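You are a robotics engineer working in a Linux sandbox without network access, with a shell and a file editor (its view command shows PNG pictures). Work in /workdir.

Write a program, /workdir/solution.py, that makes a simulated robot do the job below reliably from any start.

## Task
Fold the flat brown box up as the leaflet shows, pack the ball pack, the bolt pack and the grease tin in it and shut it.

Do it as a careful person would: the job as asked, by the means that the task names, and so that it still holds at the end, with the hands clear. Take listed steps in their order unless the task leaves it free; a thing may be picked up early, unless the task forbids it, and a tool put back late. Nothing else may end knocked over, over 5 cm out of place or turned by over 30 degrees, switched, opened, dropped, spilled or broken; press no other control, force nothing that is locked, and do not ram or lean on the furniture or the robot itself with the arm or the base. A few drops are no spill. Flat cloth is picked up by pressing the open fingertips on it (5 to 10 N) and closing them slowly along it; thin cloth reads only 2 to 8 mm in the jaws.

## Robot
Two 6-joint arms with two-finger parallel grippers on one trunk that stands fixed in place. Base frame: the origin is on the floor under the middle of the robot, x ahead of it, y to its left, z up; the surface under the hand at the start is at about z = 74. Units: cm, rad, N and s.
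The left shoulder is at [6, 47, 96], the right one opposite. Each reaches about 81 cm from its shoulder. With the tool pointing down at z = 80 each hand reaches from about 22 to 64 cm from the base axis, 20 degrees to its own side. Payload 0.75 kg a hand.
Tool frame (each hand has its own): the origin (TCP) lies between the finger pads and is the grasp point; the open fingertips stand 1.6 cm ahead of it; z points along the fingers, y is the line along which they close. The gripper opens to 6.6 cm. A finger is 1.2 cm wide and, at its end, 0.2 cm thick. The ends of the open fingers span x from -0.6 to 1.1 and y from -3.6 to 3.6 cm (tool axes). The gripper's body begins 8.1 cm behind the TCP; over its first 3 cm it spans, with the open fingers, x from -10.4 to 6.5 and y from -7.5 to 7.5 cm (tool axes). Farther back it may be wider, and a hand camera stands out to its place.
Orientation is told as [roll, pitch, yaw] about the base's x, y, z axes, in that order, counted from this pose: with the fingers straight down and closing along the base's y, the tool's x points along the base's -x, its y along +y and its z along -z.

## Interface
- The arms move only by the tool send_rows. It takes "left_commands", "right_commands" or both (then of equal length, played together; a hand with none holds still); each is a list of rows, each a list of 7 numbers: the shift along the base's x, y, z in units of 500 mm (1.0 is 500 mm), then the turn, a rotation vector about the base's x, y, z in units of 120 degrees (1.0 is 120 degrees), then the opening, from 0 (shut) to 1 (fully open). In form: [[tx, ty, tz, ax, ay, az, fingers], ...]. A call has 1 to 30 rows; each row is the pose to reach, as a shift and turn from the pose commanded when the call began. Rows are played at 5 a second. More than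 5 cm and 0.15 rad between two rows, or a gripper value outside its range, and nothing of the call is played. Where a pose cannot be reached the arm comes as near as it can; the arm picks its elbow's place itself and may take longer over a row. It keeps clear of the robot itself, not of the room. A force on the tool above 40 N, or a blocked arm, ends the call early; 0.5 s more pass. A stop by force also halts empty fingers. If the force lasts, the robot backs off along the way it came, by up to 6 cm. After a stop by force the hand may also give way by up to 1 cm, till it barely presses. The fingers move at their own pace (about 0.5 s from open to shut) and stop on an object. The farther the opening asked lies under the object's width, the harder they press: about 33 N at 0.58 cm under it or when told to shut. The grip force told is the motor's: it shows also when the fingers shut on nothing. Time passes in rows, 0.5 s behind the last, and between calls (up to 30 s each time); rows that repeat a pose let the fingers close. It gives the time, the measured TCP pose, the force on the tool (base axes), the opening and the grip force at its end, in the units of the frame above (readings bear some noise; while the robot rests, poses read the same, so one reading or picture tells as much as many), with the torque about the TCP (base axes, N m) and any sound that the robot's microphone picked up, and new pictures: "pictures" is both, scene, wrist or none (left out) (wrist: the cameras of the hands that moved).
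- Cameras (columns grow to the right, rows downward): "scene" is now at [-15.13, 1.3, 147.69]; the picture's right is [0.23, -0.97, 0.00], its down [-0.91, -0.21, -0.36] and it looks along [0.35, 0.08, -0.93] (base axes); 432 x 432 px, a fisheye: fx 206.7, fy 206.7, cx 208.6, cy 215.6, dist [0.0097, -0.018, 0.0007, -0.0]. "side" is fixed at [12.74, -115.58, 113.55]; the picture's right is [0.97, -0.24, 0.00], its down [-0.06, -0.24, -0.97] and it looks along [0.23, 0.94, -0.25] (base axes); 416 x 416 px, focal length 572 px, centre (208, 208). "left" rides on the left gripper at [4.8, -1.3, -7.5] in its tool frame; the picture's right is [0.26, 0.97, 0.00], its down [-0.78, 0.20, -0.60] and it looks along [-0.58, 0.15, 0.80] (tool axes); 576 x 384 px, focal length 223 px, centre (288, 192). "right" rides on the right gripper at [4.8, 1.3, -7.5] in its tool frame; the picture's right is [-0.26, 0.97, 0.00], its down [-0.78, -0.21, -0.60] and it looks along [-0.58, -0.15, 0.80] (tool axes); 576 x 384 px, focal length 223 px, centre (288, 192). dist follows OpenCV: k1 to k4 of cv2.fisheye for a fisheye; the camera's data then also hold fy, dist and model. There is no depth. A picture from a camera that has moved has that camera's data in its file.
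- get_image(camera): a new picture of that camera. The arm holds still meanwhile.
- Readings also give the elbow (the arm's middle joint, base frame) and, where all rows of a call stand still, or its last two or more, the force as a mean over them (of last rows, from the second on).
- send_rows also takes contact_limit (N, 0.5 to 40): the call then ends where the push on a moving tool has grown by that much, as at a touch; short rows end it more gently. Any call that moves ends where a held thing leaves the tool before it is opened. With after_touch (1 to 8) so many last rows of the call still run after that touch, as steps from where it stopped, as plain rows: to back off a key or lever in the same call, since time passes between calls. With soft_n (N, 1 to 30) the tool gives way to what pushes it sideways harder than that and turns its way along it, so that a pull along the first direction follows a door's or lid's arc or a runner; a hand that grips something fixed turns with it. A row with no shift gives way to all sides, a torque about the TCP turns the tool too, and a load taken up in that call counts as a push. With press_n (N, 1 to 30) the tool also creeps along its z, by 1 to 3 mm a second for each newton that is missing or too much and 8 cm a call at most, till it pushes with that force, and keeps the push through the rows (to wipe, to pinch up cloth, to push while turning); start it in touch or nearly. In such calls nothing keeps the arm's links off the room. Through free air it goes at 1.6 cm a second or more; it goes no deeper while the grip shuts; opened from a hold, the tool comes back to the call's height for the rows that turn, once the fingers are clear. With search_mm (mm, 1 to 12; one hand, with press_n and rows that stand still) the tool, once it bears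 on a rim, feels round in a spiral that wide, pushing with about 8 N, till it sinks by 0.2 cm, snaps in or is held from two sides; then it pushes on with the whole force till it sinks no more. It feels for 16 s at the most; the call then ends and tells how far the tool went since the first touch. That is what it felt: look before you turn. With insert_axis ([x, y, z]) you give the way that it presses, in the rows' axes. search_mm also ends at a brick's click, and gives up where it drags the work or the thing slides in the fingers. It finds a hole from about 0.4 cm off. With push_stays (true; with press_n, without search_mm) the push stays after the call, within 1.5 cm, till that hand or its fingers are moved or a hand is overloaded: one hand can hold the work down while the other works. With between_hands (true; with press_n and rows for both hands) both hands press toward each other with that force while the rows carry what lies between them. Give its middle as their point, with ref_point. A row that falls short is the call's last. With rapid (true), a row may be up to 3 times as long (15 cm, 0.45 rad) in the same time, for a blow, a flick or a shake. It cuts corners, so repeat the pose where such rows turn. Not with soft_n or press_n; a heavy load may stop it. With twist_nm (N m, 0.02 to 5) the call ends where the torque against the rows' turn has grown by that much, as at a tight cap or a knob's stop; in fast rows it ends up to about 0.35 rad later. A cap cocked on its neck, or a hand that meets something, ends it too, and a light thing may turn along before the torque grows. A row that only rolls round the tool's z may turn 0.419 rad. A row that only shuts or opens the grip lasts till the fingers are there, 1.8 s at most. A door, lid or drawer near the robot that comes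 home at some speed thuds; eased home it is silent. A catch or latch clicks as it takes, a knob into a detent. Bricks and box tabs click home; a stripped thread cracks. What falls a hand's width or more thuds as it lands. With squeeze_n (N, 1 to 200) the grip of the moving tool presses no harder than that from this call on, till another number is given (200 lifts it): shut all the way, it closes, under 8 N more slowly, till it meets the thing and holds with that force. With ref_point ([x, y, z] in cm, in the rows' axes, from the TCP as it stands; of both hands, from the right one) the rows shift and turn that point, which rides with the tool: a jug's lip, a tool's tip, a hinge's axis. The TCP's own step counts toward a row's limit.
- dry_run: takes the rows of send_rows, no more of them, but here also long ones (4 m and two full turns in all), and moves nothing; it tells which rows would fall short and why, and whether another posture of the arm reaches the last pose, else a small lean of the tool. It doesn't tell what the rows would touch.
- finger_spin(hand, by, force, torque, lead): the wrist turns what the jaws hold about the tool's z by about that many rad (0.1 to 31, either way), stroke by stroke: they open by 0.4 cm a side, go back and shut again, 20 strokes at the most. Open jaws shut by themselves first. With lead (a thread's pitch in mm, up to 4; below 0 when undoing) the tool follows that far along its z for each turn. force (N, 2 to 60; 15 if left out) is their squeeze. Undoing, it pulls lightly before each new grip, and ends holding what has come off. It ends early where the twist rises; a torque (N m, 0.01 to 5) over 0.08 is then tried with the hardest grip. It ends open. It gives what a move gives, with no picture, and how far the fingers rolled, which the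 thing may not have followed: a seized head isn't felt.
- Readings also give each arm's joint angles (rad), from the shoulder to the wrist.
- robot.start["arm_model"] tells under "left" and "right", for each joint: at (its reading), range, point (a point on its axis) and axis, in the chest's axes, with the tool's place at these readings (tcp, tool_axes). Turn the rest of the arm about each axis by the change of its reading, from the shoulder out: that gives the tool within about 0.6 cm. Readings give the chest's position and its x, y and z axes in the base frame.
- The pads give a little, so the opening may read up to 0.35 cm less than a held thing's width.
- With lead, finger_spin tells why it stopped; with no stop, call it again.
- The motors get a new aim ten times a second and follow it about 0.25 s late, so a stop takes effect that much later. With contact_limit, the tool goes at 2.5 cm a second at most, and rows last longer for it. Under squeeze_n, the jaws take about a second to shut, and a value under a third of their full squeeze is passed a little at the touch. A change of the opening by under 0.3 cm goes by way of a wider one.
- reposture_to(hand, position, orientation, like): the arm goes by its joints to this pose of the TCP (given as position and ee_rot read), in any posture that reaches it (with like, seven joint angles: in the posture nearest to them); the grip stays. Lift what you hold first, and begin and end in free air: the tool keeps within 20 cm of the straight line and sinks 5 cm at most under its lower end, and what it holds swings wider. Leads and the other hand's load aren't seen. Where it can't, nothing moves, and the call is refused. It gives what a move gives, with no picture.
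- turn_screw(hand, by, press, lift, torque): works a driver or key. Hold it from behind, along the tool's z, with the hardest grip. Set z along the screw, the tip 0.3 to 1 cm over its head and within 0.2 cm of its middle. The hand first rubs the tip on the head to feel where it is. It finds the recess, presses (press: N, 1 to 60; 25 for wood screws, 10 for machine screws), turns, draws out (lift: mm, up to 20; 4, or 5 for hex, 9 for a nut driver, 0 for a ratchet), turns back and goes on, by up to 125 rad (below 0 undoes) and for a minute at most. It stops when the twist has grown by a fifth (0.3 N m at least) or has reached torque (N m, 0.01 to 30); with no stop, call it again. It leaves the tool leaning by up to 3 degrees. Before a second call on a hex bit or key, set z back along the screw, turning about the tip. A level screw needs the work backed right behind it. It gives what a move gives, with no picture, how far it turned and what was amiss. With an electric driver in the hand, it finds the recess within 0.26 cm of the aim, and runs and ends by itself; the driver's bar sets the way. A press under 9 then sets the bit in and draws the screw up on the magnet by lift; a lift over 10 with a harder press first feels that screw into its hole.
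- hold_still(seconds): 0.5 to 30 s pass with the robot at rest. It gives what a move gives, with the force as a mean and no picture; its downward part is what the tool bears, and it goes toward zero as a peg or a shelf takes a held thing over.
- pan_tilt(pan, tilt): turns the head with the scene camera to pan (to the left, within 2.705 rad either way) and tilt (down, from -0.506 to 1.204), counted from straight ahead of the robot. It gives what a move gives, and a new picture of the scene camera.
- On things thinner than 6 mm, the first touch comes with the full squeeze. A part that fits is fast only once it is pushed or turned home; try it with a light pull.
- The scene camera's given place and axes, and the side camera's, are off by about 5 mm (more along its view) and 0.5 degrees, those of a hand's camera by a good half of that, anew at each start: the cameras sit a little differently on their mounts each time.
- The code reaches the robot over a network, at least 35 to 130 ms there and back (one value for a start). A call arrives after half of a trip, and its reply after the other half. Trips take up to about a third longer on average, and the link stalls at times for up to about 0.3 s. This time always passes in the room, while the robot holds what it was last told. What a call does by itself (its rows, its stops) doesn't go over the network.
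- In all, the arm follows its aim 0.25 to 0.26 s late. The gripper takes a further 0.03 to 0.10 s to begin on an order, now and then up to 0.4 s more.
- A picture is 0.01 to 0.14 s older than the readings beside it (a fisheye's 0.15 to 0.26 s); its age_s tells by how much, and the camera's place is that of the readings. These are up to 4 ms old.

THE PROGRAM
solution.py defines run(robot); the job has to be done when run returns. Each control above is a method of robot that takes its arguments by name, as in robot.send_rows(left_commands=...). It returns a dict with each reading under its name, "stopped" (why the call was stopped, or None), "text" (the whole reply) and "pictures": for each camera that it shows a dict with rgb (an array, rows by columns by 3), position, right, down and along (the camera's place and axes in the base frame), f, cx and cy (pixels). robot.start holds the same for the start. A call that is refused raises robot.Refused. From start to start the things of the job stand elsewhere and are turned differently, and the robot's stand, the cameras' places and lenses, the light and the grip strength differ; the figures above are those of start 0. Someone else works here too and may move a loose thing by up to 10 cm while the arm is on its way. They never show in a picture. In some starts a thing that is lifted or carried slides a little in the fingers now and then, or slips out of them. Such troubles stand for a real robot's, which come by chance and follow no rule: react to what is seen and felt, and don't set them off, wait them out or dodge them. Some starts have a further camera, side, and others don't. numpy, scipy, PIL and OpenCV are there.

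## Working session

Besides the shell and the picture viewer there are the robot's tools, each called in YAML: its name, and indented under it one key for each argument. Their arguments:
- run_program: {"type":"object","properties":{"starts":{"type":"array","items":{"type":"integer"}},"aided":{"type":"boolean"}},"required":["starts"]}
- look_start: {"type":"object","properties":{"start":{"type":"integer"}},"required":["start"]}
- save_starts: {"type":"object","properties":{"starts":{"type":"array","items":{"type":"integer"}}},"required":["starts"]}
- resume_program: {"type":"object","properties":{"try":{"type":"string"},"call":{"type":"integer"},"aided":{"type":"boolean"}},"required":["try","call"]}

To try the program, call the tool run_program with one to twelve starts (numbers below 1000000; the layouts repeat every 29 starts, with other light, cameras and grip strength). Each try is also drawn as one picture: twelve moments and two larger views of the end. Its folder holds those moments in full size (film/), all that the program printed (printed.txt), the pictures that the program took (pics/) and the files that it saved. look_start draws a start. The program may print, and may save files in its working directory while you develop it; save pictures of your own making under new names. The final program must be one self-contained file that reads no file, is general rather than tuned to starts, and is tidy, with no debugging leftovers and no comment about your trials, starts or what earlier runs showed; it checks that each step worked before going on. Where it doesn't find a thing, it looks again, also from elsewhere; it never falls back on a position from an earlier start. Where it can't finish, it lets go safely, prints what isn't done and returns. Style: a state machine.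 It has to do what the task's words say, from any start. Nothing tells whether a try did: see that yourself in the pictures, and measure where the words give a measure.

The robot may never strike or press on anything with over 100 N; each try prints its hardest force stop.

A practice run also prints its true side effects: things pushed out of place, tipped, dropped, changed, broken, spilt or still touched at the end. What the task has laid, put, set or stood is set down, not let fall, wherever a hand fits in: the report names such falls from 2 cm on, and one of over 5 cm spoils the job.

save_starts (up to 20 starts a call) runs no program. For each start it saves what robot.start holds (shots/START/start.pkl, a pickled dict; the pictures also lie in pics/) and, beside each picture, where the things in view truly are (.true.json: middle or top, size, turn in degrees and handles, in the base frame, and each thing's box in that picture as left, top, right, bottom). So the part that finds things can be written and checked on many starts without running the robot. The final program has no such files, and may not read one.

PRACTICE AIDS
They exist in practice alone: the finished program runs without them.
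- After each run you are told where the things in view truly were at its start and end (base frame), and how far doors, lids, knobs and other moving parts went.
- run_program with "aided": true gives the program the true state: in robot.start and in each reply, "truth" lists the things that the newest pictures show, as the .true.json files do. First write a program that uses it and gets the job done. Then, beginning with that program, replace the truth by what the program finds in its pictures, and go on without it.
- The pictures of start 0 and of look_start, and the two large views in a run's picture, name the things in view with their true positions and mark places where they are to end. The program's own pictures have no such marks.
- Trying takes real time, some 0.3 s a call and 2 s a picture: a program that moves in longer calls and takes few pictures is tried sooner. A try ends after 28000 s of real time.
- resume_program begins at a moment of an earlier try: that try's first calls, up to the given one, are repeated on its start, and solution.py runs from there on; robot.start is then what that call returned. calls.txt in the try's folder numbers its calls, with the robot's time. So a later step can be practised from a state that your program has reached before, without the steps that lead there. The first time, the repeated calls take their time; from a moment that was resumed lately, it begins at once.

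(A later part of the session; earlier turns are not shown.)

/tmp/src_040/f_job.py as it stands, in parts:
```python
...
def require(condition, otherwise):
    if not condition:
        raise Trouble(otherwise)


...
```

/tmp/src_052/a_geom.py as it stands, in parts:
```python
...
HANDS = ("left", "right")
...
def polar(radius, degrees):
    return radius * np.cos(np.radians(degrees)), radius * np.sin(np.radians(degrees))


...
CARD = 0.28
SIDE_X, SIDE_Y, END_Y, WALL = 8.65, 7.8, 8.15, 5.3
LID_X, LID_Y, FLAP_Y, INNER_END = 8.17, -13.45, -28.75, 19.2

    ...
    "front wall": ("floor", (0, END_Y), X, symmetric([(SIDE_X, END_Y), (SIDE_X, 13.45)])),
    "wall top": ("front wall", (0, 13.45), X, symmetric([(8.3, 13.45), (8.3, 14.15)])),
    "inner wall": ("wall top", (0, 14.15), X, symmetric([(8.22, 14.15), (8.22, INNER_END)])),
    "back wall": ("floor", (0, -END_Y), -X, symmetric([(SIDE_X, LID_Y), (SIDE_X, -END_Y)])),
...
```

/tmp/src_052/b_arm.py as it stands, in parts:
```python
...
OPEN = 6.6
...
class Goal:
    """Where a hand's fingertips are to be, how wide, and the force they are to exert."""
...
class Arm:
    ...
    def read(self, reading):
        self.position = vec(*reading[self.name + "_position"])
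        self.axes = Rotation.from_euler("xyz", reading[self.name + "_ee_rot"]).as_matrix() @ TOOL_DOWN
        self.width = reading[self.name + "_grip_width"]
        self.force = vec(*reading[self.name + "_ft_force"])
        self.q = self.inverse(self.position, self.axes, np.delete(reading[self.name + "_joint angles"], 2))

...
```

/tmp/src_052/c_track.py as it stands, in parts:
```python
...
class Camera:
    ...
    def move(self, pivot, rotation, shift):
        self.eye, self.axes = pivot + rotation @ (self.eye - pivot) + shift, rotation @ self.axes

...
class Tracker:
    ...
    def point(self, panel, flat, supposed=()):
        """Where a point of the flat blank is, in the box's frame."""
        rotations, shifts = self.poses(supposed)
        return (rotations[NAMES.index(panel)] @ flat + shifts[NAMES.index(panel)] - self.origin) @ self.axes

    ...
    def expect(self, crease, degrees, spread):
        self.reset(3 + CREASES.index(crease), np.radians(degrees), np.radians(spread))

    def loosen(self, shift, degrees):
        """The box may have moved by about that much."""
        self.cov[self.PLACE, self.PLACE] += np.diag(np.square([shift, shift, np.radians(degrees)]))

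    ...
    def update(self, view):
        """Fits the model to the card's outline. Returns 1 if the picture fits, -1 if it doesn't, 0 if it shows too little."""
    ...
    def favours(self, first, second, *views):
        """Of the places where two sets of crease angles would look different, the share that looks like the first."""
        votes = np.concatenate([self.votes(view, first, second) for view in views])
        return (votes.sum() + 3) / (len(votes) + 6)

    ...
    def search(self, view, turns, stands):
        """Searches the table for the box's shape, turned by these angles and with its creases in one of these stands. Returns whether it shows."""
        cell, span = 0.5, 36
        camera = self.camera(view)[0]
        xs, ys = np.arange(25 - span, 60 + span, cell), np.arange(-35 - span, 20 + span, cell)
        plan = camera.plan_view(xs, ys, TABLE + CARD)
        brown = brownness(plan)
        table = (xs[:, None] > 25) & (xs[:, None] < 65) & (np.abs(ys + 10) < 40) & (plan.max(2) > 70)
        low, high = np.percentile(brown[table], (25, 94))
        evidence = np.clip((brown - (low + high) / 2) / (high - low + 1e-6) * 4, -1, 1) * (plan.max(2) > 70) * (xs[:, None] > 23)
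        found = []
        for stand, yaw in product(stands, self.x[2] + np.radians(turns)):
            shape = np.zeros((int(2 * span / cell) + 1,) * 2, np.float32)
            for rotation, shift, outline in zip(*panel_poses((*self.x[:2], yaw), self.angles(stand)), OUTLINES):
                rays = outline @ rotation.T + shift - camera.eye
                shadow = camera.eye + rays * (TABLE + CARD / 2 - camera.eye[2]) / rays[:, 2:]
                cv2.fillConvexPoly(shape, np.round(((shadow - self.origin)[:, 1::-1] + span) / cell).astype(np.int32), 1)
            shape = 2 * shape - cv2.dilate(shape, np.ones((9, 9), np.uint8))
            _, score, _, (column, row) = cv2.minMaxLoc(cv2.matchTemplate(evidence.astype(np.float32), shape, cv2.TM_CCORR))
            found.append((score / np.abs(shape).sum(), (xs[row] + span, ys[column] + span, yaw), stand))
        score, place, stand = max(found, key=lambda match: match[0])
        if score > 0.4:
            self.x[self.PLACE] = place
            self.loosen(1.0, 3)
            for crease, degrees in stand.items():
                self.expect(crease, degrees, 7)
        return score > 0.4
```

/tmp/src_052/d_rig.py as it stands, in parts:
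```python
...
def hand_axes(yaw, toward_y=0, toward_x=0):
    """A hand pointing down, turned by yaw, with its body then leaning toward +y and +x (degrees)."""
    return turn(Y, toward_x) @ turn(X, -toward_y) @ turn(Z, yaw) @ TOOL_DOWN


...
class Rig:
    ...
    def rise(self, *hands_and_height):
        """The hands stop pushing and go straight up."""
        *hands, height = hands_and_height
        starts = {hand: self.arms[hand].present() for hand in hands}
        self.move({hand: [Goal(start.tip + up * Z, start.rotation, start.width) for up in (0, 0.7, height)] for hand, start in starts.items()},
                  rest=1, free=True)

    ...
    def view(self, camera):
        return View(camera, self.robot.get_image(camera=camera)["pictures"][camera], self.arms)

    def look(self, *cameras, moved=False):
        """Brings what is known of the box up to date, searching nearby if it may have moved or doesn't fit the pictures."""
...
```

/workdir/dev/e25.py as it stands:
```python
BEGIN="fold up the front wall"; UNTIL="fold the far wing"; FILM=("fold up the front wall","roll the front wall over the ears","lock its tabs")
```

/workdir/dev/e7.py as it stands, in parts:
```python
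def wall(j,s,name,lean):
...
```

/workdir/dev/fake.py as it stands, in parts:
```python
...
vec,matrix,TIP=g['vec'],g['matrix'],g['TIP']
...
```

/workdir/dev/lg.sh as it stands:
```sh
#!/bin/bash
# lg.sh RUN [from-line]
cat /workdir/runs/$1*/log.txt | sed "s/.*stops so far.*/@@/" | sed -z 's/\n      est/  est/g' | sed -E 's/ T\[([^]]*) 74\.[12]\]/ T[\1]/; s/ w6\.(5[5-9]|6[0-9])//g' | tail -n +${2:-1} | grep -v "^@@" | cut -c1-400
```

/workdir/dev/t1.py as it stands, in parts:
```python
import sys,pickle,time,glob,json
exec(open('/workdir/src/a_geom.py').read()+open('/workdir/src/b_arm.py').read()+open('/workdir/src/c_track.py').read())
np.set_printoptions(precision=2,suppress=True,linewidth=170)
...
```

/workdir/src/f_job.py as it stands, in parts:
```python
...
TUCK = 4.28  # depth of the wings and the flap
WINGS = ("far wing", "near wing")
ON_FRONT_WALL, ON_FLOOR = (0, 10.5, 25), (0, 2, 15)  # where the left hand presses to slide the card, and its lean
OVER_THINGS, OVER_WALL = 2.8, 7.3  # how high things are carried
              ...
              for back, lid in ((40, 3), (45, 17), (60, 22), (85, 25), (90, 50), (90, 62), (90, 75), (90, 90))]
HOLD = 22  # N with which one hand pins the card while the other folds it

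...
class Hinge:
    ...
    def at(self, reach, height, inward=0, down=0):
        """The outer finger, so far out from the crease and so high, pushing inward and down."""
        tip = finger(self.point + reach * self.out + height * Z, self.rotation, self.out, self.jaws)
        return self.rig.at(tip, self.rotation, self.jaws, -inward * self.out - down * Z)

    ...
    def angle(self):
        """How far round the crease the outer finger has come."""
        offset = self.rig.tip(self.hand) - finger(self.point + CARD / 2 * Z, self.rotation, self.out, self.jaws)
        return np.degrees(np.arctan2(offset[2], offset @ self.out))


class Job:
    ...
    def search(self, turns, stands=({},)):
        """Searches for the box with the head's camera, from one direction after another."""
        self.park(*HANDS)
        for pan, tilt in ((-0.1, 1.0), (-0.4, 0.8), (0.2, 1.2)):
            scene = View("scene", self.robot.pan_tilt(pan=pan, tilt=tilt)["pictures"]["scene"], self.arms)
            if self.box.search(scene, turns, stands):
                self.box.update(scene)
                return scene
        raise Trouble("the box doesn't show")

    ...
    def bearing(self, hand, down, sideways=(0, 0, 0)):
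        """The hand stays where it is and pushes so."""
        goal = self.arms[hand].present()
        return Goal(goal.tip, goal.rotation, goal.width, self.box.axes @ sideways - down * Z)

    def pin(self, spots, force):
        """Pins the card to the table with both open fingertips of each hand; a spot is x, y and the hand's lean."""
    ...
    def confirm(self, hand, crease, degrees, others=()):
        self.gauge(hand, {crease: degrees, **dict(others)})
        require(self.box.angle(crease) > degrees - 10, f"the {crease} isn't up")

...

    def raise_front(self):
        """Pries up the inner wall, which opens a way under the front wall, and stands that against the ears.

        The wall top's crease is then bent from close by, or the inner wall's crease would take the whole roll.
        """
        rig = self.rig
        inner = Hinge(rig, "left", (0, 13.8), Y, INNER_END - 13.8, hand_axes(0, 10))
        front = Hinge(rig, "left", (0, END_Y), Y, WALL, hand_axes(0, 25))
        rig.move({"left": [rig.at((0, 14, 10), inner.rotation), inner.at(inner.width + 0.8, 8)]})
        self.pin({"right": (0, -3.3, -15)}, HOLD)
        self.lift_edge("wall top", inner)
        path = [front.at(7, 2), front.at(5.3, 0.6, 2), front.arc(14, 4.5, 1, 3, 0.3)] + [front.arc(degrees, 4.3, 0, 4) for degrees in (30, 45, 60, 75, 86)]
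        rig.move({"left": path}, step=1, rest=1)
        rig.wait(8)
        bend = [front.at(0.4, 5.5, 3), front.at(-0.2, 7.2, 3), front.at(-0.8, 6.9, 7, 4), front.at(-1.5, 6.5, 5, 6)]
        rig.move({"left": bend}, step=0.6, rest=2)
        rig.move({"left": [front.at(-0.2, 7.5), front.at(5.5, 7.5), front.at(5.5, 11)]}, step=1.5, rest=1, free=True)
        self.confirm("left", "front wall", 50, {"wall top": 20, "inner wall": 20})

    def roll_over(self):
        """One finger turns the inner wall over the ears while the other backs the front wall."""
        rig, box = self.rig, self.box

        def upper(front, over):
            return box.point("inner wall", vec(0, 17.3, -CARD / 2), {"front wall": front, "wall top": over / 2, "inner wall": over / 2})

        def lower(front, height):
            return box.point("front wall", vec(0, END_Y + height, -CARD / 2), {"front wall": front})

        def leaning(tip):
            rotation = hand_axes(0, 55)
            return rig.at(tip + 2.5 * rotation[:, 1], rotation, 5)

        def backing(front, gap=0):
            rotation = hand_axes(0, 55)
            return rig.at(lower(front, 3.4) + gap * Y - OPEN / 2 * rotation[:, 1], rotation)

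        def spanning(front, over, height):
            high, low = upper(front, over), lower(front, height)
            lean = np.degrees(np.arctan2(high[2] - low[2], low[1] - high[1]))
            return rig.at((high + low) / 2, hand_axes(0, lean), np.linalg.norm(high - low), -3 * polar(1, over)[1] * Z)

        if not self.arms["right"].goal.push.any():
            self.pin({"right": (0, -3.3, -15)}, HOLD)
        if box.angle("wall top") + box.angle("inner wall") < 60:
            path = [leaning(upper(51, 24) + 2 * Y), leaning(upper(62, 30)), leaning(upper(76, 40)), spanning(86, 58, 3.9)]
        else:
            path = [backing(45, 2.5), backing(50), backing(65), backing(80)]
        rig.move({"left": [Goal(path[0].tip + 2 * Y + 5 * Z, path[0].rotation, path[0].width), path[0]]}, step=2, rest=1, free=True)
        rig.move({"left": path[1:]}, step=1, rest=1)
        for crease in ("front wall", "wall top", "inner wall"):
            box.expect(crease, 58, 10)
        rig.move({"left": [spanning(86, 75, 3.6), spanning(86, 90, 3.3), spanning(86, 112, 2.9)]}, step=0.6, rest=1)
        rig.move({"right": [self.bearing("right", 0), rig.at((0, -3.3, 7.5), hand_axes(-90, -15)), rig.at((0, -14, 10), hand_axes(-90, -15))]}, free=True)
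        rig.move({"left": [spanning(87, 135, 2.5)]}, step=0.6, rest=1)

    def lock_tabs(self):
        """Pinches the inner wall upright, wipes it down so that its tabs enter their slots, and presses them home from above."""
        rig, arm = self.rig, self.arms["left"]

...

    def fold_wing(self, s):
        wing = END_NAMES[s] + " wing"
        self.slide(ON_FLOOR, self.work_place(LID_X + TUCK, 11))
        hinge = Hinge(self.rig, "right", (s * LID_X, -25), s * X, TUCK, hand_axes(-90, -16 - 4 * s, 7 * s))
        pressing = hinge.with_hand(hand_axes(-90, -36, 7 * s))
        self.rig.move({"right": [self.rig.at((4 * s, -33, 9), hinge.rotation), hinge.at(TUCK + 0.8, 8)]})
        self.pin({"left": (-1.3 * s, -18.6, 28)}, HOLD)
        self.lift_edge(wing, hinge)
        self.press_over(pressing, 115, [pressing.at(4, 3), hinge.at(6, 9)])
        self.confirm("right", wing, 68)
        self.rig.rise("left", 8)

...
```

```bash
cd /workdir; dev/lg.sh 054_start18 | cut -c1-260 | sed -E 's/ FS=[^ ]* NS=[^ ]*//; s/ FBE=[^ ]* NBE=[^ ]*//' | grep -v favours | head -52; ls runs/054_start18/pics | grep png | tr '\n' ' '
```

```text
== fold up the front wall 171 t=304
172 t=305 |l [0.03 16.73 8.58] d[0.03 -0.02 0.00] e0.3 F[5 -5 -2]  est[37.5 0.4] 1.2 T[37.3 0.2] 2 FFE=84/85 NFE=84/85
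173 t=308 |r [-0.06 -3.24 1.76] d[-0.06 0.06 -0.15] e0.2 F[1 0 3]  est[37.5 0.4] 1.2 T[37.3 0.2] 2 FFE=84/85 NFE=84/85
174 see right 0 est[37.5 0.4] 1.2 T[37.3 0.2] 2 FFE=84/85 NFE=84/85
175 t=309 |r [0.08 -3.46 0.34] d[0.08 -0.16 -0.07] e0.1 F[0 4 24]  est[37.5 0.4] 1.2 T[37.3 0.2] 2 FFE=84/85 NFE=84/85
176 t=312 |l [-0.14 16.57 1.69] d[-0.14 0.02 -0.08] e0.1 F[-3 4 2]  est[37.5 0.4] 1.2 T[37.3 0.2] 2 FFE=84/85 NFE=84/85
177 see left 1 est[37.3 0.6] 1.9 T[37.3 0.2] 2 FFE=84/85 NFE=84/85
178 t=314 |l [0.06 15.85 0.73] d[0.06 -0.10 0.16] e1.2 F[-3 20 9] |r [0.25 -3.64 0.34] d[0.10 -0.20 -0.07] e0.2 F[3 -5 23]  est[37.3 0.6] 1.9 T[37.3 0.2] 2 FFE=84/85 NFE=84/85
179 t=319 |l [0.22 14.99 3.69] d[0.22 -0.04 0.10] e2.2 F[-3 19 4]  est[37.3 0.6] 1.9 T[37.3 0.2] 2 FFE=84/85 NFE=84/85 WT=0/15 IW=0/20
179 pry 13 0 -> 0.25
180 t=320 |l [0.04 16.53 3.97] d[0.04 -0.22 -0.10] e0.4 F[4 -5 -2] |r [0.26 -3.69 0.35] d[0.10 -0.24 -0.06] e0.3 F[-3 -2 23]  est[37.3 0.6] 1.9 T[37.3 0.1] 2 FFE=84/85 NFE=84/85 IW=0/5
181 t=321 |l [0.06 16.53 1.76] d[0.06 -0.02 -0.01] e0.2 F[-5 3 2]  est[37.3 0.6] 1.9 T[37.3 0.1] 2 FFE=84/85 NFE=84/85 WT=9/0 IW=0/5
182 see left 1 est[37.2 0.5] 2.1 T[37.3 0.1] 2 FFE=84/85 NFE=84/85 WT=5/0 IW=-0/5
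183 t=324 |l [0.11 15.83 0.73] d[0.11 -0.12 0.15] e1.0 F[-4 14 7] |r [0.29 -3.61 0.36] d[0.11 -0.26 -0.06] e0.2 F[-2 -4 22]  est[37.2 0.5] 2.1 T[37.3 0.1] 2 FFE=84/85 NFE=84/85 WT=5/0 IW=-0/5
184 t=328 |l [0.22 14.95 3.28] d[0.22 -0.08 0.28] e1.7 F[-3 14 1]  est[37.2 0.5] 2.1 T[37.4 0.1] 2 FFE=84/85 NFE=84/85 WT=5/14 IW=-0/20
184 pry 8 0.6 -> 0.37
185 t=330 |l [0.22 13.31 4.74] d[0.22 -0.10 0.29] e0.9 F[0 6 -1] |r [0.26 -3.69 0.34] d[0.09 -0.34 -0.07] e0.6 F[-1 0 24]  est[37.2 0.5] 2.1 T[37.4 0.1] 2 FFE=84/85 NFE=84/85 WT=5/15 IW=-0/45
186 t=334 |l [0.49 5.60 5.84] d[0.49 0.14 0.16] e1.2 F[-2 8 0]  est[37.2 0.5] 2.1 T[37.4 0.0] 1 FFE=84/89 NFE=84/89 FW=0/84 WT=5/2 IW=-0/21
188 t=346 |l [-0.09 3.80 7.91] d[-0.09 0.15 0.02] e0.5 F[-5 12 9]  est[37.2 0.5] 2.1 T[37.4 -0.1] 1 FFE=84/92 NFE=84/92 FW=0/91 WT=5/32 IW=-0/39
189 t=349 |l [0.02 10.72 12.19] d[0.02 0.07 -0.20] e0.1 F[-1 0 -4]  est[37.2 0.5] 2.1 T[37.4 -0.1] 1 FFE=84/86 NFE=84/86 FW=0/50 WT=5/13 IW=-0/21
190 see left 1 est[37.4 0.4] 1.2 T[37.4 -0.1] 1 FFE=84/86 NFE=84/86 FW=49/50 WT=19/13 IW=20/21
191 peek scene est[37.4 0.4] 1.2 T[37.4 -0.1] 1 FFE=84/86 NFE=84/86 FW=49/50 WT=19/13 IW=20/21
== roll the front wall over the ears 191 t=349
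192 t=352 |l [0.04 16.13 6.09] d[0.04 -0.06 0.25] e0.4 F[-3 2 2] w5.04  est[37.4 0.4] 1.2 T[37.4 -0.1] 1 FFE=84/86 NFE=84/86 FW=49/50 WT=19/13 IW=20/21
193 t=355 |l [0.21 7.24 5.92] d[0.21 0.08 -0.11] e0.6 F[-3 4 5] w4.93  est[37.4 0.4] 1.2 T[37.4 -0.1] 2 FFE=84/89 NFE=84/89 FW=49/87 WT=19/22 IW=20/34
194 t=357 |l [0.29 6.62 4.20] d[0.29 -0.09 0.18] e0.9 F[-3 3 5] w4.17  est[37.4 0.4] 1.2 T[37.4 -0.1] 2 FFE=84/90 NFE=84/90 FW=58/90 WT=58/48 IW=58/58
195 t=359 |r [0.22 -14.24 10.18] d[0.22 -0.24 0.18] e0.4 F[5 5 -2]  est[37.4 0.4] 1.2 T[37.4 0.0] 2 FFE=84/90 NFE=84/90 FW=58/90 WT=58/49 IW=58/58
196 t=361 |l [0.23 6.70 3.37] d[0.23 -0.19 0.19] e0.7 F[-2 2 6] w3.35  est[37.4 0.4] 1.2 T[37.4 -0.3] 2 FFE=84/90 NFE=84/90 FW=58/89 WT=58/68 IW=58/66
197 peek scene est[37.4 0.4] 1.2 T[37.4 -0.3] 2 FFE=84/90 NFE=84/90 FW=58/89 WT=58/68 IW=58/66
== lock its tabs 197 t=361
198 t=363 |l [-0.15 6.79 0.91] d[-0.15 0.07 -0.09] e0.4 F[-4 5 4] w3.50  est[37.4 0.4] 1.2 T[37.3 0.4] 2 FFE=84/90 NFE=84/90 FW=58/88 WT=58/84 IW=58/67
199 t=365 |l [-0.06 7.70 0.88] d[-0.06 -0.10 -0.12] e0.6 F[5 -7 -3] w0.84  est[37.4 0.4] 1.2 T[37.3 0.0] 1 tilt1 FFE=84/90 NFE=84/90 FW=58/90 WT=58/70 IW=58/110
200 t=368 |l [-0.28 8.14 0.58] d[-0.28 0.34 -0.52] e0.9 F[-1 -0 -3] w0.88  est[37.4 0.4] 1.2 T[37.1 0.5] 1 FFE=84/90 NFE=84/90 FW=58/90 WT=58/74 IW=58/107
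201 t=369 |l [-0.03 7.91 0.84] d[-0.03 -0.09 -0.16] e0.6 F[4 -7 -3] w4.96  est[37.4 0.4] 1.2 T[37.3 -0.2] 1 FFE=84/87 NFE=84/87 FW=58/57 WT=58/42 IW=58/61
202   ! stopped in row 12 (left hand): the held thing left the tool; the commanded pose is now the measured one
203 t=374 |l [0.79 7.55 6.91] d[0.79 -0.20 0.41] e4.0 F[4 -4 4] w1.25  est[37.4 0.4] 1.2 T[28.9 -1.8] -55 tilt25 FFE=84/85 NFE=84/85 FW=58/4 WT=58/29 IW=58/42 BW=0/-2
203 t=374 |l [0.79 7.55 6.91] d[0.79 -0.20 0.41] e4.0 F[4 -4 4] w1.25  est[37.4 0.4] 1.2 T[28.9 -1.8] -55 tilt25 FFE=84/85 NFE=84/85 FW=58/4 WT=58/29 IW=58/42 BW=0/-2
204 t=377 |l [0.37 8.55 4.81] d[0.37 0.80 -0.79] e1.9 F[2 1 1] w1.59  est[37.4 0.4] 1.2 T[28.4 -1.0 73.8] -52 tilt25 FFE=84/85 NFE=84/85 FW=58/-19 WT=58/34 IW=58/62 BW=0/-2
205 t=379 |l [-0.37 7.89 10.37] d[-0.37 0.14 -0.23] e1.3 F[0 -2 -3] w1.44  est[37.4 0.4] 1.2 T[28.3 -1.5 76.1] -58 tilt35 FFE=84/85 NFE=84/85 FW=58/-7 WT=58/28 IW=58/41
== TROUBLE lock its tabs 205 the tabs didn't click home
206   ! heard: thud
206 t=381 |l [-0.66 7.80 10.47] d[-0.29 -0.09 0.09] e2.1 F[-0 0 -2] w3.39  est[37.4 0.4] 1.2 T[14.3 -2.1 37.8] -103 tilt92 FFE=84/85 NFE=84/85 FW=58/-2 WT=58/33 IW=58/49
207 t=382 |l [-0.71 7.95 13.97] d[-0.36 0.09 -0.40] e2.5 F[0 -1 -4] w3.39  est[37.4 0.4] 1.2 T[14.3 -2.1 37.8] -103 tilt92 FFE=84/85 NFE=84/85 FW=58/-2 WT=58/33 IW=58/49
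208 t=383 |l [-2.72 11.93 15.69] d[-0.45 0.03 -0.31] e2.3 F[3 -7 -0] w3.39  est[37.4 0.4] 1.2 T[14.3 -2.1 37.8] -103 tilt92 FFE=84/85 NFE=84/85 FW=58/-2 WT=58/33 IW=58/49
209 t=385 |r [0.18 -14.30 10.24] d[-0.01 0.02 0.00] e0.1 F[2 1 1]  est[37.4 0.4] 1.2 T[14.3 -2.1 37.8] -103 tilt92 FFE=84/85 NFE=84/85 FW=58/-2 WT=58/33 IW=58/49
210 t=387 |r [0.24 -15.13 13.98] d[0.07 -0.02 -0.15] e0.2 F[-1 1 -3]  est[37.4 0.4] 1.2 T[14.3 -2.1 37.8] -103 tilt92 FFE=84/85 NFE=84/85 FW=58/-2 WT=58/33 IW=58/49
211 t=388 |r [-2.02 -18.96 15.80] d[-0.10 0.11 -0.20] e0.3 F[6 5 -1]  est[37.4 0.4] 1.2 T[14.3 -2.1 37.8] -103 tilt92 FFE=84/85 NFE=84/85 FW=58/-2 WT=58/33 IW=58/49
212 t=393 |l [-1.31 29.72 21.55] d[-0.56 0.10 -0.45] e2.2 F[2 -3 -1] |r [-2.07 -38.31 21.99] d[0.12 0.06 -0.01] e0.3 F[5 2 1]  est[37.4 0.4] 1.2 T[14.3 -2.1 37.8] -103 tilt92 FFE=84/85 NFE=84/85 FW=58/-2 WT=58/33 IW=58/49
213 search -> 1.0
213 see scene -1 est[59.5 19.5] 41.2 T[14.3 -2.1 37.8] -103 tilt92 FFE=84/85 NFE=84/85 FW=58/-2 WT=58/33 IW=58/49
214   ! right hand out of reach, approached as far as the arm can: row 14 (row 14: joint 2 at its end (1 is at the shoulder); short by 1.0 cm and 0.105 rad)
214 STOP a hand fell short
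206_scene.png 207_left.png 208_right.png 209_right.png 210_right.png 211_left.png 212_left.png 213_left.png 213_right.png 214_left.png 215_left.png 215_right.png 217_left.png 218_left.png 219_left.png 219_right.png 220_left.png 221_left.png 221_right.png 222_left.png 225_left.png 226_left.png 227_left.png 228_scene.png 229_left.png 230_left.png 231_left.png 232_right.png 233_left.png 234_scene.png 235_left.png 236_left.png 237_left.png 238_left.png 239_left.png 240_left.png 241_left.png 242_left.png 243_left.png 245_left.png 246_left.png 247_right.png 248_right.png 249_right.png 250_left.png 250_right.png 251_scene.png 252_left.png 252_right.png 253_left.png 254_left.png 255_left.png 256_right.png 257_right.png 258_right.png 259_left.png 259_right.png 260_scene.png 261_left.png 261_right.png 262_left.png 263_left.png 264_left.png 265_right.png 266_right.png 267_right.png 268_left.png 268_right.png 269_scene.png 270_left.png 270_right.png 271_left.png 272_left.png 273_left.png 274_right.png 275_right.png 276_right.png 277_left.png 277_right.png 278_scene.png 279_left.png 279_right.png 280_left.png 281_left.png 282_left.png 283_right.png 284_right.png 285_right.png 
```

```bash
cd /workdir; for d in runs/04[12]_* runs/052_* runs/053_*; do r=${d#runs/}; echo -n "$r: "; cat $d/log.txt | awk '/== lock its tabs/,/== fold the far wing/' | grep -v "stops so\|see \|peek\|==" | sed -E 's/^[0-9]+ +! heard: (.*)/<\1>/; s/^[0-9]+ t=.*\[[^ ]+ [^ ]+ ([^ ]+)\] d.* w([0-9.]+)$/z\1w\2/' | head -13 | cut -c1-30 | tr '\n' ' '; echo; done | cut -c1-200
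```

```text
041_start0: z1.38w3.30 z1.46w0.80 <click, click> z1.07w0.91 z1.15w4.96 z6.48w0.00 z5.61w0.00 z10.71w0.00 
041_start1: z1.29w3.80 z1.63w1.68 z1.64w3.66 z5.20w3.70 z16.02w3.72 z9.88w6.58 z13.72w6.58 z16.12w6.58 z21.91w6.58 206 search -> 0.9 z14.95w6.58 z1.97w6.58 z0.27w6.58 
041_start3: z1.36w3.36 z1.54w0.81 <click, click> z0.94w0.89 z0.96w4.99 z6.48w0.00 z5.58w0.00 z10.63w0.00 
041_start4: z1.47w3.50 z1.64w0.82 <click, click> z1.31w0.83 z1.08w4.97 z6.52w0.00 z5.60w0.00 z10.57w0.00 
041_start6: z1.61w3.51 z1.82w1.36 z1.81w3.40 z5.20w3.40 z16.08w3.40 z10.00w6.60 z13.77w6.60 z15.95w6.60 z21.99w6.60 215 search -> 0.81 z14.84w6.60 z2.13w6.60 z0.38w6.61 
041_start7: z1.57w3.47 z1.86w0.86 z1.73w0.86 z1.37w5.00 z6.55w0.01 <click, click> z5.69w0.01 z10.75w0.01 
041_start8: z1.38w3.45 z1.76w0.83 <click, click> z0.92w0.90 z0.95w5.04 z6.71w0.00 z5.54w0.00 z10.44w0.00 
041_start9: z1.41w3.47 z1.62w0.79 <click, click> z0.92w0.91 z0.94w4.98 z6.52w0.01 z5.63w0.01 z10.61w0.01 
042_start1: z0.84w3.49 z1.14w0.84 <click, click> z0.71w0.89 z0.94w4.99 z6.54w0.00 z5.67w0.00 z10.63w0.00 
042_start10: z1.24w3.51 z1.37w1.50 z0.77w2.73 z0.91w0.83 <click, click> z0.64w0.92 z0.82w4.95 z6.36w0.00 z5.64w0.00 z10.64w0.00 
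042_start11: 
042_start12: z1.23w3.33 z1.45w1.68 z0.92w2.31 z1.08w0.85 <click, click> z0.69w0.89 z0.73w5.02 z6.51w0.00 z5.58w0.00 z10.49w0.00 
042_start2: z1.30w3.41 z1.38w0.81 <click, click> z0.83w0.90 z0.91w5.07 z6.57w0.00 z5.63w0.00 z10.60w0.00 
042_start5: z0.91w3.12 z1.04w0.85 <click, click> z0.67w0.90 z0.76w5.02 z6.59w0.01 z5.62w0.01 z10.58w0.01 
042_start6: 
042_start9: z1.26w3.48 z1.35w0.84 z1.32w0.85 z1.21w4.96 z6.29w0.01 <click, click> z5.56w0.01 z10.67w0.01 
052_start10: z1.23w3.48 z1.39w1.63 z0.85w2.75 z1.11w0.83 <click, click> z0.77w0.87 z0.94w5.04 z6.53w0.00 z5.61w0.00 z10.52w0.00 
052_start11: z1.41w3.45 z1.47w1.67 z0.98w2.37 z1.24w0.81 <click, click> z0.70w0.88 z0.95w5.01 z6.54w0.01 z5.65w0.01 z10.57w0.01 
052_start13: z1.23w3.45 z1.34w1.78 z0.77w2.44 z1.07w0.84 z0.91w0.84 z1.01w4.97 z6.54w0.00 <click, click> z5.62w0.00 z10.56w0.00 
052_start14: z1.15w3.49 z1.46w1.51 z0.96w2.58 z1.08w0.82 <click, click> z0.88w0.90 z1.06w5.04 z6.63w0.01 z5.49w0.01 z10.51w0.01 
052_start15: z1.43w3.49 z1.47w0.82 <click, click> z0.71w0.91 z0.97w4.95 z6.56w0.00 z5.53w0.00 z10.51w0.00 
052_start16: z1.23w3.47 z1.40w1.83 z0.81w2.97 z1.06w0.87 <click, click> z0.71w0.92 z1.07w4.96 z6.53w0.03 z5.61w0.03 z10.62w0.03 
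052_start5: z0.94w3.80 z1.24w0.85 <click, click> z0.71w0.92 z1.13w4.97 z6.57w0.00 z5.58w0.00 z10.57w0.00 
052_start6: z1.11w3.22 z1.32w0.85 <click, click> z0.68w0.88 z1.05w4.99 z6.68w0.01 z5.56w0.01 z10.50w0.01 
053_start0: z1.14w3.44 z1.30w0.83 z1.30w0.83 z1.12w5.05 z6.42w0.01 <click, click> z5.62w0.01 z10.54w0.01 
053_start1: z1.35w3.46 z1.47w1.79 z0.88w2.64 z1.23w0.81 <click, click> z0.64w0.90 z1.05w4.96 z6.45w0.00 z5.63w0.00 z10.55w0.00 
053_start12: z1.26w3.36 z1.40w2.01 z0.89w3.09 z1.07w0.85 <click, click> z0.77w0.92 z0.98w5.03 z6.57w0.00 z5.54w0.00 z10.43w0.00 
053_start17: z1.07w3.52 z1.24w0.84 z1.19w0.84 z1.22w5.04 z6.65w0.01 <click, click> z5.69w0.01 z10.48w0.01 
053_start18: z0.89w3.83 z0.90w3.73 z0.64w4.57 z2.31w0.78 z1.82w1.43 z1.72w5.05 z7.15w1.30 z4.60w1.43 z10.70w1.43 z10.77w3.42 <thud> z14.72w3.45 <thud> 
053_start19: z1.02w3.35 z1.17w0.84 <click, click> z0.60w0.89 z0.92w5.02 z6.46w0.00 z5.66w0.00 z10.46w0.00 
053_start2: z0.91w3.39 z1.11w0.82 <click, click> z0.68w0.90 z0.99w5.04 z6.54w0.02 z5.60w0.02 z10.54w0.02 
053_start3: z1.52w3.45 z1.56w0.82 <click, click> z0.63w0.89 z0.79w4.97 z6.58w0.00 z5.52w0.00 z10.50w0.00 
053_start4: z0.97w3.56 z1.10w0.82 z0.95w0.82 z1.13w5.05 z6.60w0.00 <click, click> z5.63w0.00 z10.50w0.00 
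053_start7: z1.09w3.37 z1.31w0.80 <click, click> z0.78w0.89 z1.01w5.05 z6.57w0.00 z5.64w0.00 z10.58w0.00 
053_start8: z1.17w3.50 z1.39w0.82 <click, click> z0.78w0.89 z1.00w5.01 z6.71w0.00 z5.55w0.00 z10.34w0.00 
053_start9: z1.40w3.40 z1.50w0.86 <click, click> z1.08w0.92 z1.07w4.98 z6.82w0.00 z5.52w0.00 z10.30w0.00 
```

```bash
cd /workdir; python3 - <<'E'
p='src/f_job.py'; s=open(p).read(); o=open('/tmp/src_052/f_job.py').read()
def part(t,a,b): return t[t.index(a):t.index(b)]
s=s.replace(part(s,'    def raise_front','    def roll_over'),part(o,'    def raise_front','    def roll_over'))
s=s.replace(part(s,'    def roll_over','    def fold_wing'),'''    def roll_over(self):
        """One finger turns the inner wall over the ears while the other backs the front wall.

        It presses close to the creases at first, or the inner one would take the bend that the outer one needs.
        """
        rig, box = self.rig, self.box

        def upper(front, over, along=1.25):
            inner = min(over / 2, 42)
            folds = {"front wall": front, "wall top": over - inner, "inner wall": inner}
            return box.point("inner wall", vec(0, INNER_Y + along, -CARD / 2), folds)

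        def lower(front, height):
            return box.point("front wall", vec(0, END_Y + height, -CARD / 2), {"front wall": front})

        def leaning(tip):
            rotation = hand_axes(0, 52)
            return rig.at(tip + 1.5 * rotation[:, 1], rotation, 3)

        def backing(front, gap=0):
            rotation = hand_axes(0, 55)
            return rig.at(lower(front, 3.4) + gap * Y - OPEN / 2 * rotation[:, 1], rotation)

        def spanning(over, height, force, along=1.25):
            high, low, (cos, sin) = upper(89, over, along), lower(89, height), polar(1, over)
            lean = np.degrees(np.arctan2(high[2] - low[2], low[1] - high[1]))
            return rig.at((high + low) / 2, hand_axes(0, lean), np.linalg.norm(high - low), -force * vec(0, max(cos, 0) + 0.1, sin))

        if not self.arms["right"].goal.push.any():
            self.pin({"right": (0, -3.3, -15)}, HOLD)
        if box.angle("wall top") + box.angle("inner wall") < 60:
            path = [leaning(upper(51, 24) + 2 * Y), leaning(upper(62, 26)), leaning(upper(76, 30)), leaning(upper(88, 36)),
                    spanning(60, 4.3, 9), spanning(85, 4.2, 11)]
        else:
            path = [backing(45, 2.5), backing(50), backing(65), backing(80), spanning(85, 4.2, 3)]
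        rig.move({"left": [Goal(path[0].tip + 2 * Y + 5 * Z, path[0].rotation, path[0].width), path[0]]}, step=2, rest=1, free=True)
        rig.move({"left": path[1:]}, step=0.8, rest=1)
        for crease, degrees in SPRUNG_WALL.items():
            box.expect(crease, degrees, 10)
        rig.move({"left": [spanning(110, 3.9, 12), spanning(130, 3.6, 13)]}, step=0.3, rest=8)
        away = [rig.at(tip, hand_axes(-90, -15)) for tip in ((0, -3.3, 7.5), (0, -14, 10))]
        rig.move({"right": [self.bearing("right", 0), *away]}, free=True)
        rig.move({"left": [spanning(130, 3.3, 6, 1.8), spanning(135, 2.5, 3, 3.15)]}, step=0.6, rest=1)

    def lock_tabs(self):
        """Pinches the inner wall upright, wipes it down so that its tabs enter their slots, and presses them home from above."""
        rig, arm = self.rig, self.arms["left"]

        def astride(inner, outer, height, width=None, down=0):
            return rig.at((0, (inner + outer) / 2, height), hand_axes(0), outer - inner if width is None else width, -down * Z)

        def on_top(height, down=0):
            return rig.at((0, 7.75, height), hand_axes(-90), 0, -down * Z)

        rig.move({"left": [astride(5.0, 8.45, height) for height in (2.3, 1.6, 1.0)]}, step=0.8, rest=1)
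        for _ in range(4):
            rig.move({"left": [astride(8.35 - part * arm.width, 8.35, 1.0) for part in (0.75, 0.55)] + [astride(7.3, 8.3, 1.0, 0)]}, rest=3)
            if arm.width < 1.1:
                wipe = [astride(7.3, 8.3, 1.1 - down / 30, 0, down) for down in (0, 0, 0, 4, 8, 12, 16, 16, 16, 16, 8, 0)]
                rig.move({"left": wipe}, squeeze_n=7)
                break
            rig.move({"left": [astride(7.6 - arm.width, 8.45, height) for height in (1.0, 1.0, 0.7)]}, rest=2)
        self.pin({"right": (0, -16, -10)}, 12)
        rig.move({"left": [astride(7.0, 8.6, 1.0), astride(5.7, 12.3, 1.0)]}, rest=2, squeeze_n=200)
        rig.move({"left": [astride(5.7, 12.3, 10)]}, rest=1, free=True)
        locked = dict.fromkeys(SPRUNG_WALL, 90)
        require(rig.clicks or self.box.favours(locked, SPRUNG_WALL, rig.view("left"), rig.view("scene")) > 0.5, "the tabs missed their slots")
        rig.move({"left": [on_top(8.5), on_top(6.5)]}, rest=1, free=True)
        rig.move({"left": [on_top(5.6, down) for down in (0, 5, 10, 15, 20, 20, 20, 10, 0)]}, step=0.5)
        rig.rise(*HANDS, 7)
        require(rig.clicks, "the tabs didn't click home")
        for crease in (*locked, "far side", "near side", "far front ear", "near front ear"):
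            self.box.expect(crease, 89.5, 1)
        rig.look("left", "scene", moved=True)

''')
s=s.replace('HOLD = 22 ','SPRUNG_WALL = {"front wall": 52, "wall top": 50, "inner wall": 48}  # how it stands when let go before its tabs hold\nHOLD = 22 ')
s=s.replace('''            if self.box.search(scene, turns, stands):
                self.box.update(scene)
                return scene''','''            if self.box.search(scene, turns, stands):
                return scene''')
open(p,'w').write(s)
p='src/a_geom.py'; s=open(p).read()
s=s.replace("LID_X, LID_Y, FLAP_Y, INNER_END = 8.17, -13.45, -28.75, 19.2","LID_X, LID_Y, FLAP_Y, INNER_Y, INNER_END = 8.17, -13.45, -28.75, 14.15, 19.2")
s=s.replace("14.15), X","INNER_Y), X").replace("(8.3, 14.15)","(8.3, INNER_Y)").replace("(8.22, 14.15)","(8.22, INNER_Y)")
open(p,'w').write(s)
p='src/c_track.py'; s=open(p).read()
old=s[s.index("        if score > 0.4:\n"):]
s=s.replace(old,'''        before = self.x.copy(), self.cov.copy()
        self.x[self.PLACE] = place
        self.loosen(1.0, 3)
        for crease, degrees in stand.items():
            self.expect(crease, degrees, 7)
        if score > 0.4 and self.update(view) >= 0:
            return True
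        self.x, self.cov = before
        return False

''')
open(p,'w').write(s)
E
grep -n "INNER_Y" src/a_geom.py; python3 dev/mk.py dev/full.py && timeout 500 python3 dev/fake.py 10 | grep -i -A1 "roll\|lock" | cut -c1-400; python3 dev/mk.py dev/e25.py 053_start18 171
```

```text
57:LID_X, LID_Y, FLAP_Y, INNER_Y, INNER_END = 8.17, -13.45, -28.75, 14.15, 19.2
84:    "wall top": ("front wall", (0, 13.45), X, symmetric([(8.3, 13.45), (8.3, INNER_Y)])),
85:    "inner wall": ("wall top", (0, INNER_Y), X, symmetric([(8.22, INNER_Y), (8.22, INNER_END)])),
== roll the front wall over the ears 177 t=354;  left box inner wall=1.3
== lock its tabs 182 t=367; == fold the far wing 203 t=399;  left box near back ear=1.2
== fold the near wing 237 t=458;  left box far back ear=1.2 right q5=19.0 gap=1.7
resume runs/053_start18 171
```

```bash
cd /workdir; python3 - <<'E'
p='src/f_job.py'; s=open(p).read()
s=s.replace('''        for crease, degrees in SPRUNG_WALL.items():
            box.expect(crease, degrees, 10)
''','''        for crease in ROLLED:
            box.expect(crease, 58, 10)
''')
s=s.replace('''        self.pin({"right": (0, -16, -10)}, 12)
        rig.move({"left": [astride(7.0, 8.6''','''        for crease in ROLLED:
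            self.box.expect(crease, 89.5, 5)
        self.pin({"right": (0, -16, -10)}, 12)
        rig.move({"left": [astride(7.0, 8.6''')
s=s.replace('''        locked = dict.fromkeys(SPRUNG_WALL, 90)
        require(rig.clicks or self.box.favours(locked, SPRUNG_WALL, rig.view("left"), rig.view("scene")) > 0.5, "the tabs missed their slots")
''','''        if not rig.clicks:
            self.confirm("left", "front wall", 89.5, dict.fromkeys(ROLLED, 89.5))
''')
s=s.replace('(*locked, "far side"','(*ROLLED, "far side"')
s=s.replace('SPRUNG_WALL = {"front wall": 52, "wall top": 50, "inner wall": 48}  # how it stands when let go before its tabs hold\n','')
s=s.replace('WINGS = ("far wing", "near wing")\n','WINGS, ROLLED = ("far wing", "near wing"), ("front wall", "wall top", "inner wall")\n')
open(p,'w').write(s)
E
python3 dev/mk.py dev/e25.py 053_start18 171
```

```text
resume runs/053_start18 171
```

resume_program:
  try: "runs/053_start18"
  call: 171
  aided: true

```text
start 18: the program ran to its end; ended at 497 s after 106 calls; force stops 0; side effects: none; picture: runs/055_start18/film.png
truly, at the start (base frame, cm): flat brown box middle [45.2, -8.1, 74.1], turned -172.0 degrees; ball pack middle [33.9, 22.5, 75.0], turned -78.0 degrees; flat brown box inside top [45.2, -8.3, 74.3], turned -172.0 degrees; bolt pack middle [39.7, 14.8, 75.0], turned -101.0 degrees; grease tin middle [61.4, 27.2, 75.0], turned 112.0 degrees; flat brown box right side middle [34.0, -9.7, 74.1], turned to -0.0 degrees (shut 90.0, open 0.0); flat brown box right front ear middle [32.5, 0.9, 74.1], turned to -0.0 degrees (shut 90.0, open 0.0); flat brown box front wall middle [43.7, 2.6, 74.1], turned to -0.0 degrees (shut 90.0, open 0.0); flat brown box wall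 top middle [43.2, 5.6, 74.1], turned to -0.0 degrees (shut 90.0, open 0.0); flat brown box right back ear middle [35.5, -20.3, 74.1], turned to 0.0 degrees (shut 90.0, open 0.0); flat brown box inner wall middle [42.8, 8.5, 74.1], turned to -0.0 degrees (shut 90.0, open 0.0); flat brown box back wall middle [46.7, -18.8, 74.1], turned to -0.0 degrees (shut 90.0, open 0.0); flat brown box left side middle [56.4, -6.5, 74.1], turned to -0.0 degrees (shut 90.0, open 0.0); flat brown box left front ear middle [54.9, 4.1, 74.1], turned to -0.0 degrees (shut 90.0, open 0.0); flat brown box right lid wing middle [38.1, -30.8, 74.1], turned to 0.0 degrees (shut 90.0, open 0.0); flat brown box left back ear middle [57.9, -17.1, 74.1], turned to 0.0 degrees (shut 90.0, open 0.0)
truly, at the end (base frame, cm): flat brown box middle [37.3, -3.1, 74.2], turned -179.0 degrees; ball pack middle [38.0, 28.8, 75.0], turned -90.0 degrees; flat brown box inside top [37.3, -3.3, 74.3], turned -179.0 degrees; bolt pack middle [46.2, 27.1, 75.0], turned -90.0 degrees; grease tin middle [61.4, 27.2, 75.0], turned 112.0 degrees; flat brown box wall top middle [37.2, 4.8, 79.5], turned to 86.6 degrees (shut 90.0, open 0.0); flat brown box lid middle [37.5, -24.2, 74.1], turned to 0.0 degrees (shut 90.0, open 0.0); flat brown box back wall middle [37.4, -13.9, 74.2], turned to -0.0 degrees (shut 90.0, open 0.0); flat brown box inner wall middle [37.2, 4.4, 76.9], turned to 92.6 degrees (shut 90.0, open 0.0); flat brown box front wall middle [37.2, 5.1, 76.8], turned to 89.5 degrees (shut 90.0, open 0.0); flat brown box right back ear middle [31.6, -11.3, 76.8], turned to 84.1 degrees (shut 90.0, open 0.0); flat brown box left back ear middle [43.1, -11.2, 76.8], turned to 84.1 degrees (shut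 90.0, open 0.0); flat brown box right front ear middle [31.5, 4.7, 76.8], turned to 89.6 degrees (shut 90.0, open 0.0); flat brown box left front ear middle [43.0, 4.8, 76.8], turned to 89.6 degrees (shut 90.0, open 0.0); flat brown box right lid wing middle [27.3, -24.7, 74.2], turned to 0.1 degrees (shut 90.0, open 0.0); flat brown box left lid wing middle [47.7, -24.5, 74.2], turned to 0.2 degrees (shut 90.0, open 0.0)
truly, parts that move: flat brown box right side turns from 90 (shut) to 0 (open) degrees: -0 at the start, -0 to 90.2 on the way, 89.5 at the end; flat brown box right front ear turns from 90 (shut) to 0 (open) degrees: -0 at the start, -0 to 104.4 on the way, 89.6 at the end; flat brown box front wall turns from 90 (shut) to 0 (open) degrees: -0 at the start, -0.1 to 90.5 on the way, 89.5 at the end; flat brown box wall top turns from 90 (shut) to 0 (open) degrees: -0 at the start, -0 to 96.7 on the way, 86.6 at the end; flat brown box right back ear turns from 90 (shut) to 0 (open) degrees: 0 at the start, 0 to 85.1 on the way, 84.1 at the end; flat brown box inner wall turns from 90 (shut) to 0 (open) degrees: -0 at the start, -0 to 109.8 on the way, 92.6 at the end; flat brown box back wall turns from 90 (shut) to 0 (open) degrees: -0 at the start, -0.8 to 0.8 on the way, -0 at the end; flat brown box left side turns from 90 (shut) to 0 (open) degrees: -0 at the start, -0 to 90.9 on the way, 89.8 at the end
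Trouble in 'lock its tabs': the front wall isn't up
Trouble in 'lock its tabs': the front wall isn't up
```

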